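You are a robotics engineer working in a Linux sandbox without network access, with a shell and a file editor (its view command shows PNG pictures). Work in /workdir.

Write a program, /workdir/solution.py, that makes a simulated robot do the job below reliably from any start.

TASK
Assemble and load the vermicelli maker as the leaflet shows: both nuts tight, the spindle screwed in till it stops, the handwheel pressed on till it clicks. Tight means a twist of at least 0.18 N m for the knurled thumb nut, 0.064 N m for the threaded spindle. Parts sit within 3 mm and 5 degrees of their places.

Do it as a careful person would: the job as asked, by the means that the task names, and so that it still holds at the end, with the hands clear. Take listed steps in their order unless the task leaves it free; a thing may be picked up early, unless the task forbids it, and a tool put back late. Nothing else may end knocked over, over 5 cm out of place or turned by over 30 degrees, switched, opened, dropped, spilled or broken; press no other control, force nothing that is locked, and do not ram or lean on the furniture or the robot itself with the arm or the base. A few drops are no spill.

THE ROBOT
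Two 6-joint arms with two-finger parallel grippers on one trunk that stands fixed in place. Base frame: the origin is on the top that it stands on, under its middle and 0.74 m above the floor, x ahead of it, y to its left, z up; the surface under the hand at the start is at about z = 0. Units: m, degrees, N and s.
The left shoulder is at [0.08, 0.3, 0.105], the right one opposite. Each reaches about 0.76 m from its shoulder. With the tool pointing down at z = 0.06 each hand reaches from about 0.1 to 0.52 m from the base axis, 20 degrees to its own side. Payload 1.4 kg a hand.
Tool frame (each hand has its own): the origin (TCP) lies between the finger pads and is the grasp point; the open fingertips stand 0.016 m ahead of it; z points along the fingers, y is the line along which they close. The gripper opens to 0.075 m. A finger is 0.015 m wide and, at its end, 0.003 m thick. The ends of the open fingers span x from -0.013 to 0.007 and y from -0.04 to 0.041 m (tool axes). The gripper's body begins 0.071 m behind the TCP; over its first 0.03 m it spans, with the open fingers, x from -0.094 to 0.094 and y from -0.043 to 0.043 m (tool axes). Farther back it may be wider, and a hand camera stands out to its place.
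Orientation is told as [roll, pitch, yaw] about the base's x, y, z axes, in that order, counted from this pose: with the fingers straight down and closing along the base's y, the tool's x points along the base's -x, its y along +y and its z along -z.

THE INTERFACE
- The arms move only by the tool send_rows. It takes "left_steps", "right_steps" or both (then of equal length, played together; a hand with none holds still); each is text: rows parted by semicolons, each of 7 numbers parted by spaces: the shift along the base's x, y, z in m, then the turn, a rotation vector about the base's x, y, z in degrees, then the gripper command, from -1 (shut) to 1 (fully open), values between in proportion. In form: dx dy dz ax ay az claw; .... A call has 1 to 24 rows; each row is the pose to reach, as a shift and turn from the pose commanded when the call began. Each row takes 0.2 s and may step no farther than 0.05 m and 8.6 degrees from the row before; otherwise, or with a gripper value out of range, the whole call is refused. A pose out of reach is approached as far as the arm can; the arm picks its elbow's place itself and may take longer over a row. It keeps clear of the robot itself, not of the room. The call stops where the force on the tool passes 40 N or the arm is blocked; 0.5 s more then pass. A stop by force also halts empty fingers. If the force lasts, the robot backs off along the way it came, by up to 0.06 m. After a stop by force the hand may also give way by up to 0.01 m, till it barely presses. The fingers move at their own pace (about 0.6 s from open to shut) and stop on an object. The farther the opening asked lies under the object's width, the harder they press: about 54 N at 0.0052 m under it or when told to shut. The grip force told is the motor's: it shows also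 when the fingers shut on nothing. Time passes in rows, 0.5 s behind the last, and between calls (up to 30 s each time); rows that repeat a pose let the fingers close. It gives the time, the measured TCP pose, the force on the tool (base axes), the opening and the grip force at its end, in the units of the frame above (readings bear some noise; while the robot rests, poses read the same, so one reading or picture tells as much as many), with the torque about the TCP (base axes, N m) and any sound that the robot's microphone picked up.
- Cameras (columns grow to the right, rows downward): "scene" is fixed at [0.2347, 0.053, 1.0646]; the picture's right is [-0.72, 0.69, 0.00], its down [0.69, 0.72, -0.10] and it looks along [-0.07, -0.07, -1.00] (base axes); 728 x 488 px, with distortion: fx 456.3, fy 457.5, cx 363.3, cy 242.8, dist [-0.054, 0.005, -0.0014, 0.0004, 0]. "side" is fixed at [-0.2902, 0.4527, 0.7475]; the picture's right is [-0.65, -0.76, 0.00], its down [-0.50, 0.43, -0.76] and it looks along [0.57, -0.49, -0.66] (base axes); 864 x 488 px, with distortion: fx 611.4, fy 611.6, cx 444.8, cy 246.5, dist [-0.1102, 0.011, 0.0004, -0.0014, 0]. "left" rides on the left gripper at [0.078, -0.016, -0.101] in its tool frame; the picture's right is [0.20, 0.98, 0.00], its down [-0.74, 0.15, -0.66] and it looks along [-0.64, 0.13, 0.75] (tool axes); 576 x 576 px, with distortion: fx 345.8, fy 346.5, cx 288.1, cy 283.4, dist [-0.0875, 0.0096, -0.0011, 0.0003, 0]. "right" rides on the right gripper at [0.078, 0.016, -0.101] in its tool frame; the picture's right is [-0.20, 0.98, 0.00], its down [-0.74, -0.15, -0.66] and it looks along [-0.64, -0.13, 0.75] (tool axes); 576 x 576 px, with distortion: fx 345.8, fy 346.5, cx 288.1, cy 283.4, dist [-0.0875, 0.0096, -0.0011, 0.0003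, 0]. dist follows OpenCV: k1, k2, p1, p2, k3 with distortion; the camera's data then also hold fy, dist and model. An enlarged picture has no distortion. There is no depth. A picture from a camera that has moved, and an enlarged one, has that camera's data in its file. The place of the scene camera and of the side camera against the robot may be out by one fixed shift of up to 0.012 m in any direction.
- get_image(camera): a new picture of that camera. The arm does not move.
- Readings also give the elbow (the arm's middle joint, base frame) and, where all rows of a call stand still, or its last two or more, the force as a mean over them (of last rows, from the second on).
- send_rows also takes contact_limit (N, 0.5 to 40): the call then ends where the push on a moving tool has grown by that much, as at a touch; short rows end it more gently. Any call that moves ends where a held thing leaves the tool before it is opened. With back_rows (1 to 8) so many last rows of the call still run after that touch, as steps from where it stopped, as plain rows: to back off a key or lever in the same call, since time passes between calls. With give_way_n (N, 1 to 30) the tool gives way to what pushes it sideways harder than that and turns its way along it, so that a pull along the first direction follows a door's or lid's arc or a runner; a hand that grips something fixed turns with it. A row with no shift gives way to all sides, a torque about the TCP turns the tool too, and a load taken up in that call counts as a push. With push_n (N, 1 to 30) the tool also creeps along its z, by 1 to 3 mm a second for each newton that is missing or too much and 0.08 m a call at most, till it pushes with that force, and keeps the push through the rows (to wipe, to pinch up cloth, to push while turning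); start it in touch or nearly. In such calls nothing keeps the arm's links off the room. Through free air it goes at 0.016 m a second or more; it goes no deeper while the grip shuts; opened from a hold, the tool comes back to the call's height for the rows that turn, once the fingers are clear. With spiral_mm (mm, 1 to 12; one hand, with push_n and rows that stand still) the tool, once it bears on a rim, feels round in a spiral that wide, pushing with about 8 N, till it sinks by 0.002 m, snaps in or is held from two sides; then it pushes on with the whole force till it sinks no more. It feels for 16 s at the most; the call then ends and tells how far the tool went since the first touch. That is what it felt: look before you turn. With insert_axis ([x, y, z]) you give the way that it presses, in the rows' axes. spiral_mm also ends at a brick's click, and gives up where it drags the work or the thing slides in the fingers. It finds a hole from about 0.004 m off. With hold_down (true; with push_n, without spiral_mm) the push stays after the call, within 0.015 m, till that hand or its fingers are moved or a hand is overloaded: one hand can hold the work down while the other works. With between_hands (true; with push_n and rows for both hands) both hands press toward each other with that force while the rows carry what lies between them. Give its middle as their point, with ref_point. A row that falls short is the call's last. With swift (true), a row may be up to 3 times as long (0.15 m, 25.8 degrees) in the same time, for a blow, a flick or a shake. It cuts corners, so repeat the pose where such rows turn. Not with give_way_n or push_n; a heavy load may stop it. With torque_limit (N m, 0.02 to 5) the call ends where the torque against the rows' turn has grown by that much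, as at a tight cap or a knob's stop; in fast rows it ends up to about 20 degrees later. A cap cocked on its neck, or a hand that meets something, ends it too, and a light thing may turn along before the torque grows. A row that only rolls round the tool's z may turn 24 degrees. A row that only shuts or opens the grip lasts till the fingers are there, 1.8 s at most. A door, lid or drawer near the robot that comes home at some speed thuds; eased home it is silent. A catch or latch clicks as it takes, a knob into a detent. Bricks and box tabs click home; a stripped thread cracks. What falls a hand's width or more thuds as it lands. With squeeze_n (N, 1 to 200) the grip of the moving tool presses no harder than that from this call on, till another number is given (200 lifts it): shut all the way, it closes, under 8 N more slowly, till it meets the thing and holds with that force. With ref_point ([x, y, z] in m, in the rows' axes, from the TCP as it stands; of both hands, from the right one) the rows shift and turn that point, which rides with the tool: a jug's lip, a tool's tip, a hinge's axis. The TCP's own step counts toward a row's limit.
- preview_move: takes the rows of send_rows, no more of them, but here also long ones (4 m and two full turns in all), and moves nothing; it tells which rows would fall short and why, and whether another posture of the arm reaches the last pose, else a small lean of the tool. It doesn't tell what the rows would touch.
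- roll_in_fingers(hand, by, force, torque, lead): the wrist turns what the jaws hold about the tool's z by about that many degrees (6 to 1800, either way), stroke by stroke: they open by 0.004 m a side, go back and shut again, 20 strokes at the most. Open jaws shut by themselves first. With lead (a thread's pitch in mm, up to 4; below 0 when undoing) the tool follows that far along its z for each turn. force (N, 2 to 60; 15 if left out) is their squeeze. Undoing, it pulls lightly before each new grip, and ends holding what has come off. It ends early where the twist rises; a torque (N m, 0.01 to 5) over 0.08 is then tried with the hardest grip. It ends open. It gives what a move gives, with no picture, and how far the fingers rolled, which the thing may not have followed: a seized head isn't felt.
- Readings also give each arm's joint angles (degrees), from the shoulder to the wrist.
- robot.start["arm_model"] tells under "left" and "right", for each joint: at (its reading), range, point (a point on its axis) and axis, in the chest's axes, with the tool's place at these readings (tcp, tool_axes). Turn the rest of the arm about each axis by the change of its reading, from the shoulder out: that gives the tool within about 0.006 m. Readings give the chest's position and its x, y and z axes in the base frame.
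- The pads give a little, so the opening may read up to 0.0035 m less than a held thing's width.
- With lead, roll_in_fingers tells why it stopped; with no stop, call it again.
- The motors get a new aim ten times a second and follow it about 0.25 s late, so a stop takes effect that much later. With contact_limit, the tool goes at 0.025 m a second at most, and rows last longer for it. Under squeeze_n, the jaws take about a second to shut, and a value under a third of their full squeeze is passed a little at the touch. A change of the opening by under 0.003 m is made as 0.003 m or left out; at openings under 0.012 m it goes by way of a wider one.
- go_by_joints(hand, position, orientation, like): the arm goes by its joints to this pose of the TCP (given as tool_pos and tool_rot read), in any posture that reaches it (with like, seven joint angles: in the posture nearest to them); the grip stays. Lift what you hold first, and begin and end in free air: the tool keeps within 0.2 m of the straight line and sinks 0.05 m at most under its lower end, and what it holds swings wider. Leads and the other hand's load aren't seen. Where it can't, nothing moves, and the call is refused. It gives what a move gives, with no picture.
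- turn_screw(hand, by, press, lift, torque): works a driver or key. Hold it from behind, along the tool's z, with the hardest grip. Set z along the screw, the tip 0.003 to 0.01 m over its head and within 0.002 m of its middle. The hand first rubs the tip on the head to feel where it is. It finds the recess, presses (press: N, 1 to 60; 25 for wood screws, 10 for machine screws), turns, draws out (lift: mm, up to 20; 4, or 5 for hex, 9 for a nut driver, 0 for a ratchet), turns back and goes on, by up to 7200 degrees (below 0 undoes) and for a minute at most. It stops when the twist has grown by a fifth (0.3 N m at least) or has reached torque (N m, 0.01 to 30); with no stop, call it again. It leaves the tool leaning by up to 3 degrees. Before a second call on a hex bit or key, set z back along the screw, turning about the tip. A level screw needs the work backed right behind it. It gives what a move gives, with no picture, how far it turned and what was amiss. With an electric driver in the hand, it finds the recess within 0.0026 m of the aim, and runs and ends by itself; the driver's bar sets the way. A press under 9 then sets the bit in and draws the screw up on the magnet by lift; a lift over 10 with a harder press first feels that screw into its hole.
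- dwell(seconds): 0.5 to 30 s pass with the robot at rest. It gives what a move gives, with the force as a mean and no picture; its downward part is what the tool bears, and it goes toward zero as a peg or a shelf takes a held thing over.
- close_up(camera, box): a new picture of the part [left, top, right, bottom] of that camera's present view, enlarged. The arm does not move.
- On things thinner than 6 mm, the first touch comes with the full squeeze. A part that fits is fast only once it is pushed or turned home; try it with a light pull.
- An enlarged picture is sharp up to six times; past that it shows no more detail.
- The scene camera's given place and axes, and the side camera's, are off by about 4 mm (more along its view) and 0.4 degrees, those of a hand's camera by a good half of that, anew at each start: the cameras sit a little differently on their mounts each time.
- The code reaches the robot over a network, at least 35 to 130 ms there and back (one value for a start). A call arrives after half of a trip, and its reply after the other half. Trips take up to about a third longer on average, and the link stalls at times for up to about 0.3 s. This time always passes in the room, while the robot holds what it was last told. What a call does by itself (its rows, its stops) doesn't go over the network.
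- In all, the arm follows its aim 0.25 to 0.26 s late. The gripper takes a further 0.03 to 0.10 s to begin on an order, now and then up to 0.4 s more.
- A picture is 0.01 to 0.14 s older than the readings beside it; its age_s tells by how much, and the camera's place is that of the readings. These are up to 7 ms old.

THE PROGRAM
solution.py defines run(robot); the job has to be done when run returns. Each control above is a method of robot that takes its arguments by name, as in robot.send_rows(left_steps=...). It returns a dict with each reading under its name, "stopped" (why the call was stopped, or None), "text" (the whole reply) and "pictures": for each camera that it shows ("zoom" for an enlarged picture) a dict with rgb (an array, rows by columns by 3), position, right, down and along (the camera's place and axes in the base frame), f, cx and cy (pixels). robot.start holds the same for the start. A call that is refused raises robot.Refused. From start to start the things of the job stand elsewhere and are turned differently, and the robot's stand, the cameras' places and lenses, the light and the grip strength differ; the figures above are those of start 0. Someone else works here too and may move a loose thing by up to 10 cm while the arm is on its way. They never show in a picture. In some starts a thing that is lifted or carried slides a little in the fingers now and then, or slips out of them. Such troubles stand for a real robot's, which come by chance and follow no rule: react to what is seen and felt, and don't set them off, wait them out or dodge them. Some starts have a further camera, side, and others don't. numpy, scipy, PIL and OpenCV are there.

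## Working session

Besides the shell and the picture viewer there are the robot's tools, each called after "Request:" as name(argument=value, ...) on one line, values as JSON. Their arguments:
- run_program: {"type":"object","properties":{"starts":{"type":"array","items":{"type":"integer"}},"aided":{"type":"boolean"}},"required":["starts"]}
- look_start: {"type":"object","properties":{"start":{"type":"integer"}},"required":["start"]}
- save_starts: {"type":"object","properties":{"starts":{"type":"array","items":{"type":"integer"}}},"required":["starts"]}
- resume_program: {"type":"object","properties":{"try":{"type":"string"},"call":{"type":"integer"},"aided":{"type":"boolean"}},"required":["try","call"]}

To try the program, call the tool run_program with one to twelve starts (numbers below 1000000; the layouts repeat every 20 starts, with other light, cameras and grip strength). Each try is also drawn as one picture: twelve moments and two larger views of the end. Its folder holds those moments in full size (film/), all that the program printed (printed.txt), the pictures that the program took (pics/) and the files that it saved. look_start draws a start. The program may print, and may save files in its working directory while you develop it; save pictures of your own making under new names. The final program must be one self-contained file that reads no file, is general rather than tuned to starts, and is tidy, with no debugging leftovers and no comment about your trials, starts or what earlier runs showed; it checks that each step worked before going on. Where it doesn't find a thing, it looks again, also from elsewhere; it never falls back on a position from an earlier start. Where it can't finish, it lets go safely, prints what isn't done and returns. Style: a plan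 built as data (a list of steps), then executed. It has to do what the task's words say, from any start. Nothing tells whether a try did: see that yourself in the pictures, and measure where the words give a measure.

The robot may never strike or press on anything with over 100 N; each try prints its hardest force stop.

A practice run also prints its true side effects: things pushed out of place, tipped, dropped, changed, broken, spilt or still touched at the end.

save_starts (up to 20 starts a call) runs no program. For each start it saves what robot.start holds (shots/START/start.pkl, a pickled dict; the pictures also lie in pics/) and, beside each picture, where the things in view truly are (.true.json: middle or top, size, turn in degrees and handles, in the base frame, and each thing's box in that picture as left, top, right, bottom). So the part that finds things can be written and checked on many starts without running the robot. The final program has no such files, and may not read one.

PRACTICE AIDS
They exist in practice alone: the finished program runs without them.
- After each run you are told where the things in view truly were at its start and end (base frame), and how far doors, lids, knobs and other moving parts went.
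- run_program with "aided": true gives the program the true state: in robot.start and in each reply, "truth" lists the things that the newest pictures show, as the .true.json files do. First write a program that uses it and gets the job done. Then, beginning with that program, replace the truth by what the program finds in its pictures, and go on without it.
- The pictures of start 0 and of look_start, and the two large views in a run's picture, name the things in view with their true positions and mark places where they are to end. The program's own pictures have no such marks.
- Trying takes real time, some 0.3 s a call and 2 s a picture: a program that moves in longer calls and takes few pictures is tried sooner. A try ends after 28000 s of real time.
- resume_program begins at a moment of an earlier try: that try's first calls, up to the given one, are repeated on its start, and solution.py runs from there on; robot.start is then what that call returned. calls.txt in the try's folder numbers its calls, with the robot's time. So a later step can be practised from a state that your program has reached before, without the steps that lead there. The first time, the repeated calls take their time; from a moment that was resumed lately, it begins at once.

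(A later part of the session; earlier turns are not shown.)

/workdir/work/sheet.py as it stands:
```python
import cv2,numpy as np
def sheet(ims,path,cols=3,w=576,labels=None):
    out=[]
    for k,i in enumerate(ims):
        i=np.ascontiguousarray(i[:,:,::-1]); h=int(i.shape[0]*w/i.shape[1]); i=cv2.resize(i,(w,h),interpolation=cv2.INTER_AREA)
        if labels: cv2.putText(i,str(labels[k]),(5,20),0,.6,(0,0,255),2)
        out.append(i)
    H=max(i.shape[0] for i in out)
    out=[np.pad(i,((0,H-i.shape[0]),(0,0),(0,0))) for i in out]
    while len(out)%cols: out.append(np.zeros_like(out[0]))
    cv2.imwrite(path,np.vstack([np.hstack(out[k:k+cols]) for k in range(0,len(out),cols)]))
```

View /workdir/work/a.png

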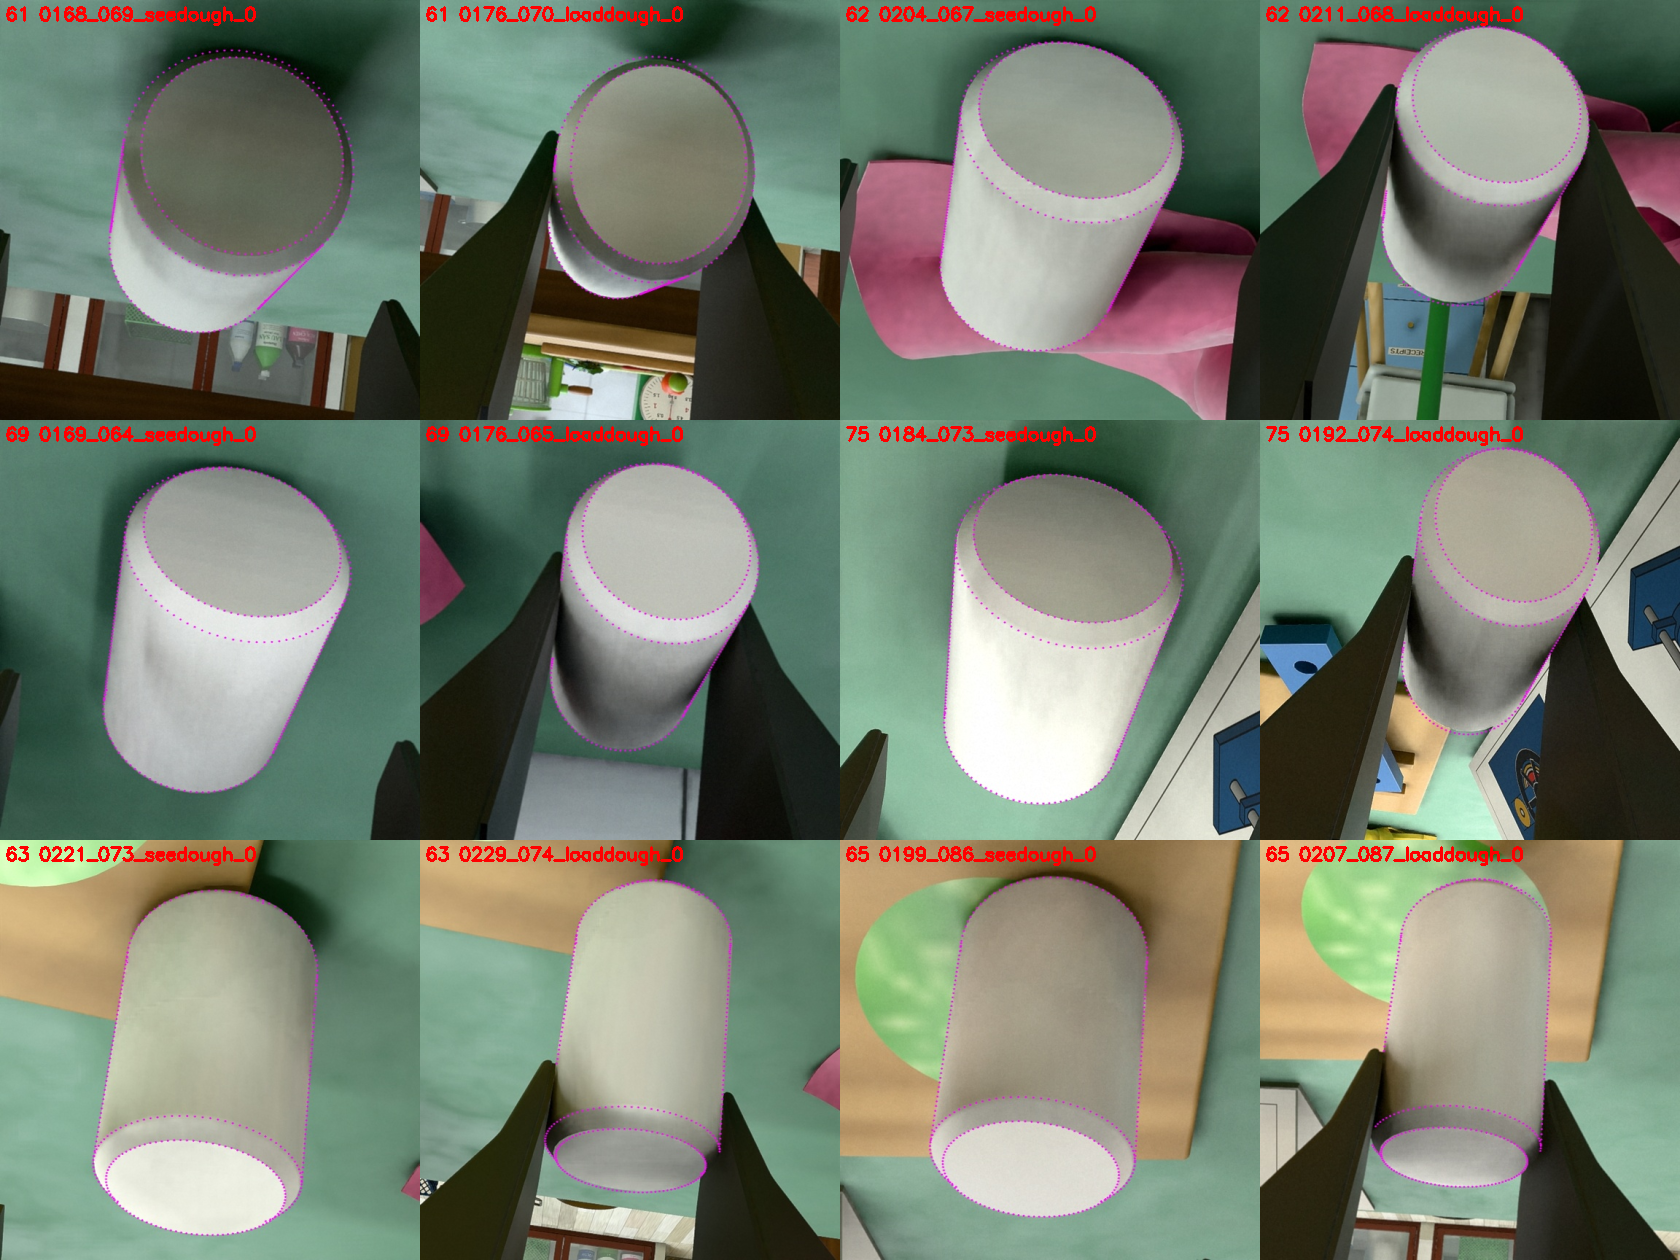

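```bash
cd /workdir/runs; f(){ awk -v a=$2 -v b=$3 '{c=substr($1,2)+0} /^\[/ && c>=a && c<=b' 025_start$1/log.txt | grep -vE "review|near |wide |hold |option" | cut -c1-125; }; echo 70; f 70 255 470 | grep -vE " part " | head -70; f 70 580 600; echo 67; f 67 115 126; f 67 222 234;  echo 69; f 69 205 215; f 69 325 342
```

```text
70
[255 477s]   lowered [-1.   0.9 -5.4  0.8  0.4 -0.2] [-1.2, 0.1, -1.5]
[262 484s] STEP lay crossbar
[269 496s]   see crossbar 0.87 238 [-0.9 -0.3 -3.6 -0.8  0.9 -0.7] z 3.9 tilt 5.3
[269 496s]   worth 8.0 6.5
[271 499s]   see crossbar 0.87 257 [0.9 2.6 1.3 0.9 0.2 0.1] z 5.1 tilt 5.4
[275 511s]   gap 27.9 54.2 [ 0.7 -0.7  0.9 -0.1 -0.1  0.1]
[277 513s]   load crossbar 0.88 186 [ 0.8 -0.3 -0.2  0.6  0.1 -0.2] gap 27.9
[282 537s]   set down [-0.4  0.1  1.7 -0.1 -0.2  0.1] 1
[291 543s]   see crossbar 0.91 228 [-1.5  0.3  0.7 -0.6  0.2 -0.1] z 1.0 tilt 0.6
[291 543s]   worth 10.8 11.2
[293 545s]   see crossbar 0.89 241 [ 1.3  0.8 -0.1  0.4 -0.5  0.2] z 0.9 tilt 0.3
[298 562s]   gap 27.9 54.3 [-0.1 -0.   0.6  0.1  0.  -0. ]
[300 564s]   load crossbar 0.87 185 [-0.8 -0.2  0.7  0.6 -0.2 -0.2] gap 27.9
[305 583s]   set down [ 0.2  0.2  0.7 -0.2 -0.1  0.1] 1
[314 589s]   see crossbar 0.91 225 [-1.6  0.4  0.  -0.5  0.2 -0.2] z 0.4 tilt 0.5
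[314 589s]   worth 11.0 10.7
[316 591s]   see crossbar 0.9 229 [ 1.5  0.3  0.5  0.3 -0.3  0.3] z 0.9 tilt 0.3
[322 612s]   gap 27.9 54.2 [ 1.1 -0.9  1.  -0.2 -0.1 -0.1]
[324 614s]   load crossbar 0.87 189 [ 1.5 -0.2  0.4  0.6  0.1 -0.3] gap 27.9
[329 633s]   set down [ 0.8 -0.7  4.6 -0.4 -0.1 -0. ] 1
[338 639s]   see crossbar 0.92 221 [-0.5 -0.1  0.7 -0.4  0.  -0.4] z 0.9 tilt 0.4
[338 639s]   worth 10.8 11.3
[340 642s]   see crossbar 0.89 236 [ 1.3  0.1 -0.1  0.3 -0.3  0.2] z 0.8 tilt 0.3
[346 662s]   gap 27.9 54.3 [-0.3 -0.6  0.3 -0.2  0.2 -0.2]
[348 664s]   load crossbar 0.87 185 [-0.2 -0.2  0.4  0.5 -0.2 -0.3] gap 27.9
[353 684s]   set down [-0.4 -0.5  0.6 -0.1  0.   0.1] 1
[362 690s]   see crossbar 0.91 223 [-2.   0.2  0.7 -0.5  0.2 -0.1] z 1.1 tilt 0.6
[362 690s]   worth 10.9 11.3
[364 692s]   see crossbar 0.89 240 [ 1.5  0.4 -0.2  0.4 -0.4  0.2] z 0.9 tilt 0.2
[370 713s]   gap 27.9 54.3 [ 0.3 -0.3  0.3 -0.2 -0.1  0.1]
[372 715s]   load crossbar 0.87 185 [-0.1 -0.2  0.3  0.6  0.1 -0.2] gap 27.9
[377 734s]   set down [ 1.2 -0.9  1.  -0.3 -0.1  0.1] 1
[386 740s]   see crossbar 0.92 230 [-0.5 -0.7  0.6 -0.8  0.7 -0.2] z 0.9 tilt 1.0
[386 740s]   worth 10.8 10.8
[388 742s]   see crossbar 0.89 238 [ 1.3  0.3 -0.   0.2 -0.3  0.2] z 0.8 tilt 0.7
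[394 763s]   gap 27.9 54.2 [-0.5 -0.4  0.   0.  -0.1 -0.2]
[396 765s]   load crossbar 0.86 185 [-0.5 -0.1  0.2  0.4 -0.1 -0.3] gap 27.9
[401 784s]   set down [ 0.7 -0.6  0.9 -0.1 -0.2  0.1] 1
[410 790s]   see crossbar 0.92 219 [-0.7  0.3  0.4 -0.4  0.2 -0.3] z 0.7 tilt 0.4
[410 790s]   worth 10.8 11.0
[412 792s]   see crossbar 0.9 232 [ 1.4  0.1  0.3  0.3 -0.4  0.2] z 1.0 tilt 0.2
[417 809s]   gap 27.9 53.8 [ 0.1 -0.6  0.8 -0.   0.  -0.1]
[419 811s]   load crossbar 0.68 184 [ 5.2 -0.7 13.1  0.3 -0.7  0.4] gap 24.1
[424 831s]   set down [-0.3 -0.4  0.2  0.1  0.   0. ] 1
[433 837s]   see crossbar 0.91 229 [-3.5  2.6 -0.1 -0.5  0.3 -0.3] z 0.9 tilt 0.6
[433 837s]   worth 11.5 11.1
[435 840s]   see crossbar 0.9 238 [ 1.3  0.7  0.1  0.2 -0.3  0.2] z 1.0 tilt 0.3
[441 860s]   gap 27.5 53.8 [-1.  -0.2  0.2  0.   0.1 -0.2]
[443 862s]   load crossbar 0.86 186 [-1.3 -0.1  0.5  0.3 -0.1  0.6] gap 27.5
[443 862s] TROUBLE it can't be taken the right way
[444 862s]   load crossbar 0.86 186 [-0. -0.  0.  0. -0. -0.] gap 27.5
[457 869s]   stand 0.79 [ 0.6  0.4 -0.3  0.2 -0.1  0. ]
[462 890s]   load crossbar 0.88 185 [ 1.5 -0.1  3.6 -0.   0.9 -0.3] gap 27.5
[580 1191s]   tightened 0.35 0.523
[581 1193s] STEP lay left nut
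[586 1206s]   see nut 0.42 272 [14.5 -0.1  6.2 -0.3 -1.2  0.4] z 14.0 tilt 45.8
[586 1206s]   worth 12.4 18.0
[588 1209s]   see nut 0.44 324 [-9.5  1.1  4.9  1.2 -5.1 -1. ] z 18.8 tilt 40.7
[592 1221s]   gap 0.0 39.7 [ 3.6  0.2  3.8 -0.1 -1.3 -0.1]
[594 1224s] TROUBLE the fingers missed it
67
[123 197s]   see barrel 0.87 281 [ 5.2  0.3 -0.1 -0.1 -4.  -0. ] z 5.6 tilt 14.1
[123 197s]   worth 17.6 17.1
[125 200s]   see barrel 0.07 318 [ 4.   0.6  0.2 -0.5 -1.4 -0.1] z 5.8 tilt 15.5
[125 200s] TROUBLE it is not where it was
[233 378s]   see barrel 0.17 287 [15.5  7.9  1.6 -1.1  1.5 -1.3] z 35.0 tilt 88.4
[233 378s] TROUBLE it is not where it was
69
[205 379s]   part 0.66 112 [-0.6 -0.5 -0.1  0.7  0.2 -0. ] at [ -1.7   0.2 -68.1] tilt 0.5
[205 379s] STEP lay piston
[212 399s]   see piston 0.73 246 [-7.4  1.5  2.1 -0.2  0.8  0.1] z 7.8 tilt 18.5
[212 399s]   worth 14.7 15.6
[214 401s]   see piston 0.04 291 [ 4.8 -0.2  0.4 -0.7  1.6  0.2] z 8.2 tilt 20.1
[214 401s] TROUBLE it is not where it was
[331 590s]   see nut 0.79 84 [-2.3 -1.8  1.9  1.  -0.3 -0. ] z 10.2 tilt 0.6
[331 590s]   worth 11.9 14.3
[333 592s]   see nut 0.68 31 [-2.1 -2.5 -0.7  0.4 -1.3  0. ] z 9.4 tilt 1.1
[339 614s]   gap 25.9 53.8 [ 1.3  0.8  2.5 -0.1 -0.6 -0.2]
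[341 616s]   load nut 0.0 0 [ 2.7  0.6 -4.2  0.   0.   0. ] gap 25.9
[341 616s] TROUBLE it did not come along
[342 616s]   load nut 0.0 0 [ 2.7  0.6 -4.2  0.   0.   0. ] gap 25.9
```

```bash
cd /workdir/work; awk '{c=substr($1,2)+0} /^\[/ && c>=262 && c<=292' ../runs/025_start70/log.txt | grep -E "hold|turning" | cut -c1-100;  awk '{c=substr($1,2)+0} /^\[/ && c>=425 && c<=433' ../runs/025_start70/log.txt | grep -E "hold|turning" | cut -c1-100; awk '{c=substr($1,2)+0} /^\[/ && c>=126 && c<=300' ../runs/025_start67/log.txt | grep -vE "review|near |wide |hold | part " | cut -c1-110 | head -50; python3 -c "
from dev import *
ims=[];names=[]
for s,cs in ((70,('0586','0588')),(69,('0331','0333','0341')),(67,('0123','0125','0233'))):
  for c in cs:
    f=sorted(glob.glob(f'/workdir/runs/025_start{s}/fits/{c}*.jpg'))[0]; ims.append(cv2.imread(f)[:,:,::-1]); names.append(str(s)+' '+f.split('/')[-1][:-4])
sheet(ims,'a.png',4,400,names)"
```

```text
[264 484s]   hold right 0.011 20 8.0 15.6
[288 540s]   hold right 0.011 20 10.8 15.6
[288 540s]   hold right 0.011 25 10.1 16.3
[430 834s]   hold right 0.011 20 11.5 15.6
[430 834s]   hold right 0.011 25 10.8 16.3
[430 834s]   hold right 0.011 30 5.2 16.9
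[140 205s]   stand 0.81 [ 1.8 -1.7 -0.3  0.1 -0.2 -0. ]
[158 205s]   option barrel 0.38 227 [169.7 306.3  34.9] 2 -0.8
[159 205s]   option barrel 0.27 202 [ 448.5 -284.2   41.7] 92 9.1
[160 205s]   option barrel 0.19 193 [420.9 248.8  43.5] 3 1.5
[161 205s]   option barrel 0.53 207 [ 454.5 -224.5   43.6] 95 11.3
[162 205s]   option barrel 0.32 201 [ 458.8 -290.9   40.9] 90 7.9
[166 222s]   option barrel 0.19 265 [336.6 431.3  26.6] 93 3.1
[167 222s]   option barrel 0.12 321 [468.9 413.1  25.8] 91 0.5
[168 222s]   option barrel 0.32 334 [498.  387.6  27.5] 86 1.0
[169 222s]   option barrel 0.12 225 [451.2 303.8  42.2] 0 5.1
[170 222s]   option barrel 0.17 295 [352.4 412.6  26.3] 88 0.6
[175 237s]   option barrel 0.17 268 [ 356.4 -390.    34.6] 2 2.0
[176 237s]   option barrel 0.33 148 [ 366.1 -323.7   72.1] 2 29.0
[177 237s]   option barrel 0.16 177 [ 393.8 -316.2   69.4] 2 30.6
[178 237s]   option barrel 0.46 151 [ 435.  -310.8   35.1] 94 6.2
[179 237s]   option barrel 0.38 232 [ 418.8 -368.9   30.7] 85 2.8
[180 237s]   option barrel 0.34 256 [ 495.4 -305.7   34.3] 88 3.4
[185 254s]   option barrel 0.13 256 [373.1 258.   42.9] 2 2.2
[186 254s]   option barrel 0.19 284 [363.  231.8  34.4] 92 2.7
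[187 254s]   option barrel 0.22 340 [478.1 210.1  43.1] 3 -0.4
[188 254s]   option barrel 0.25 140 [693.5 260.4  26. ] 89 -2.2
[189 254s]   option barrel 0.06 146 [461.7 311.8  33.1] 90 6.3
[190 254s]   option barrel 0.37 291 [404.  366.9  25.1] 90 -1.4
[195 274s]   option barrel 0.22 211 [ 355.8 -366.4   42.3] 1 8.7
[196 274s]   option barrel 0.16 231 [ 462.2 -432.9   25.3] 91 0.5
[197 274s]   option barrel 0.21 304 [ 335.1 -186.8   35.2] 86 -1.5
[198 274s]   option barrel 0.28 346 [ 439.6 -171.3   41.3] 89 6.4
[199 274s]   option barrel 0.25 276 [ 424.8 -333.4   33.9] 92 3.0
[204 297s]   option barrel 0.15 181 [ 466.3 -205.5   50. ] 2 10.4
[205 297s]   option barrel 0.15 100 [ 656.8 -285.2   25.5] 89 -0.9
[206 297s]   option barrel 0.23 128 [ 688.4 -328.2   35.1] 2 0.8
[207 297s]   option barrel 0.16 111 [ 657.1 -291.1   34.4] 1 3.4
[208 297s]   option barrel 0.32 305 [ 423.8 -126.3   33.5] 89 1.5
[209 297s]   option barrel 0.27 128 [ 488.2 -193.9   40.7] 91 10.8
[214 321s]   option barrel 0.15 269 [469.3 281.   42.5] 1 -2.8
[215 321s]   option barrel 0.14 289 [399.6 173.9  42.8] 2 -0.2
[216 321s]   option barrel 0.21 225 [383.3 211.   33.4] 89 1.6
[217 321s]   option barrel 0.38 260 [ 438.7 -151.    33.7] 89 4.4
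[218 321s]   option barrel 0.45 176 [464.6 292.6  33.1] 90 1.1
[219 321s]   option barrel 0.17 295 [389.9 213.4  33.7] 89 -0.2
[224 344s]   option barrel 0.22 142 [ 329.2 -158.8   33.5] 89 1.0
[225 344s]   option barrel 0.25 261 [272.   39.   69.2] 0 26.7
[226 344s]   option barrel 0.28 170 [ 383.4 -238.2   33.8] 91 2.9
[227 344s]   option barrel 0.63 211 [ 345.5 -166.    33.3] 90 -0.9
[228 344s]   option barrel 0.17 104 [ 506.  -491.5   26.2] 92 3.5
[229 344s]   option barrel 0.25 266 [271.9  40.1  68.7] 1 26.5
[233 378s]   see barrel 0.17 287 [15.5  7.9  1.6 -1.1  1.5 -1.3] z 35.0 tilt 88.4
[233 378s] TROUBLE it is not where it was
[248 386s]   stand 0.81 [-0. -0.  0. -0.  0.  0.]
[266 386s]   option barrel 0.38 227 [169.7 306.3  34.9] 2 -0.8
```

View /workdir/work/a.png

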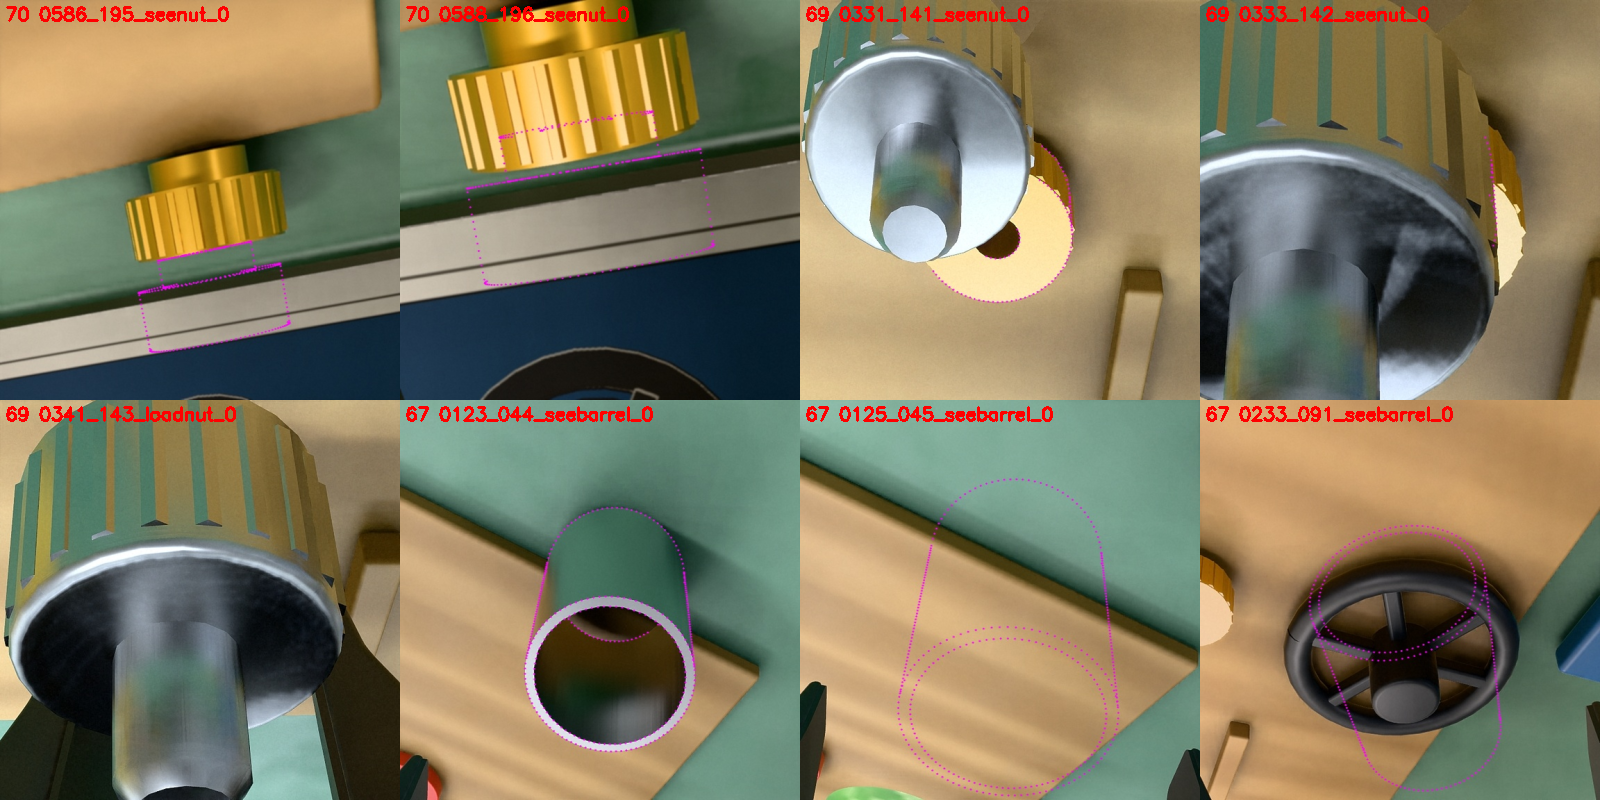

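```bash
cd /workdir/work; wc -l *.py; cat build.sh; df -h /workdir | tail -1
```

```text
    29 dbg.py
    63 dev.py
   140 e1.py
     4 ed.py
    37 kin.py
    11 m_a.py
     1 m_all.py
    15 m_b.py
    37 m_c.py
    21 m_d.py
    34 m_nut.py
    47 m_sp.py
    19 m_sv.py
    25 main1.py
    43 mock.py
    14 mont.py
   108 p1_geom.py
   203 p2_shape.py
   135 p3_parts.py
   176 p4_view.py
   113 p5_chain.py
   254 p6_arm.py
   143 p7_cell.py
   409 p8_find.py
   711 p9_job.py
    29 probe2.py
    51 probe_lib.py
    11 sheet.py
    12 sv.py
    25 t_cal.py
    18 t_clear.py
    18 t_col.py
    25 t_det.py
    23 t_err.py
    23 t_f.py
     8 t_g3.py
     9 t_g4.py
     6 t_grip.py
    12 t_grip2.py
    20 t_leaf.py
    38 t_parts.py
    45 t_plan.py
     5 t_sc.py
     8 t_self.py
    14 t_self2.py
    21 t_self3.py
    22 t_self4.py
    28 t_self5.py
     8 t_self6.py
    15 t_self7.py
    26 t_stand.py
    18 t_top.py
    13 t_tuck.py
    15 t_x.py
  3358 total
#!/bin/bash
# build.sh <main file>: development build
cd /workdir/work
cat p[0-9]_*.py dbg.py main1.py "$1" > ../solution.py
python3 -m py_compile ../solution.py && echo built
/dev/vda        252G  3.3G   78G   4% /
```

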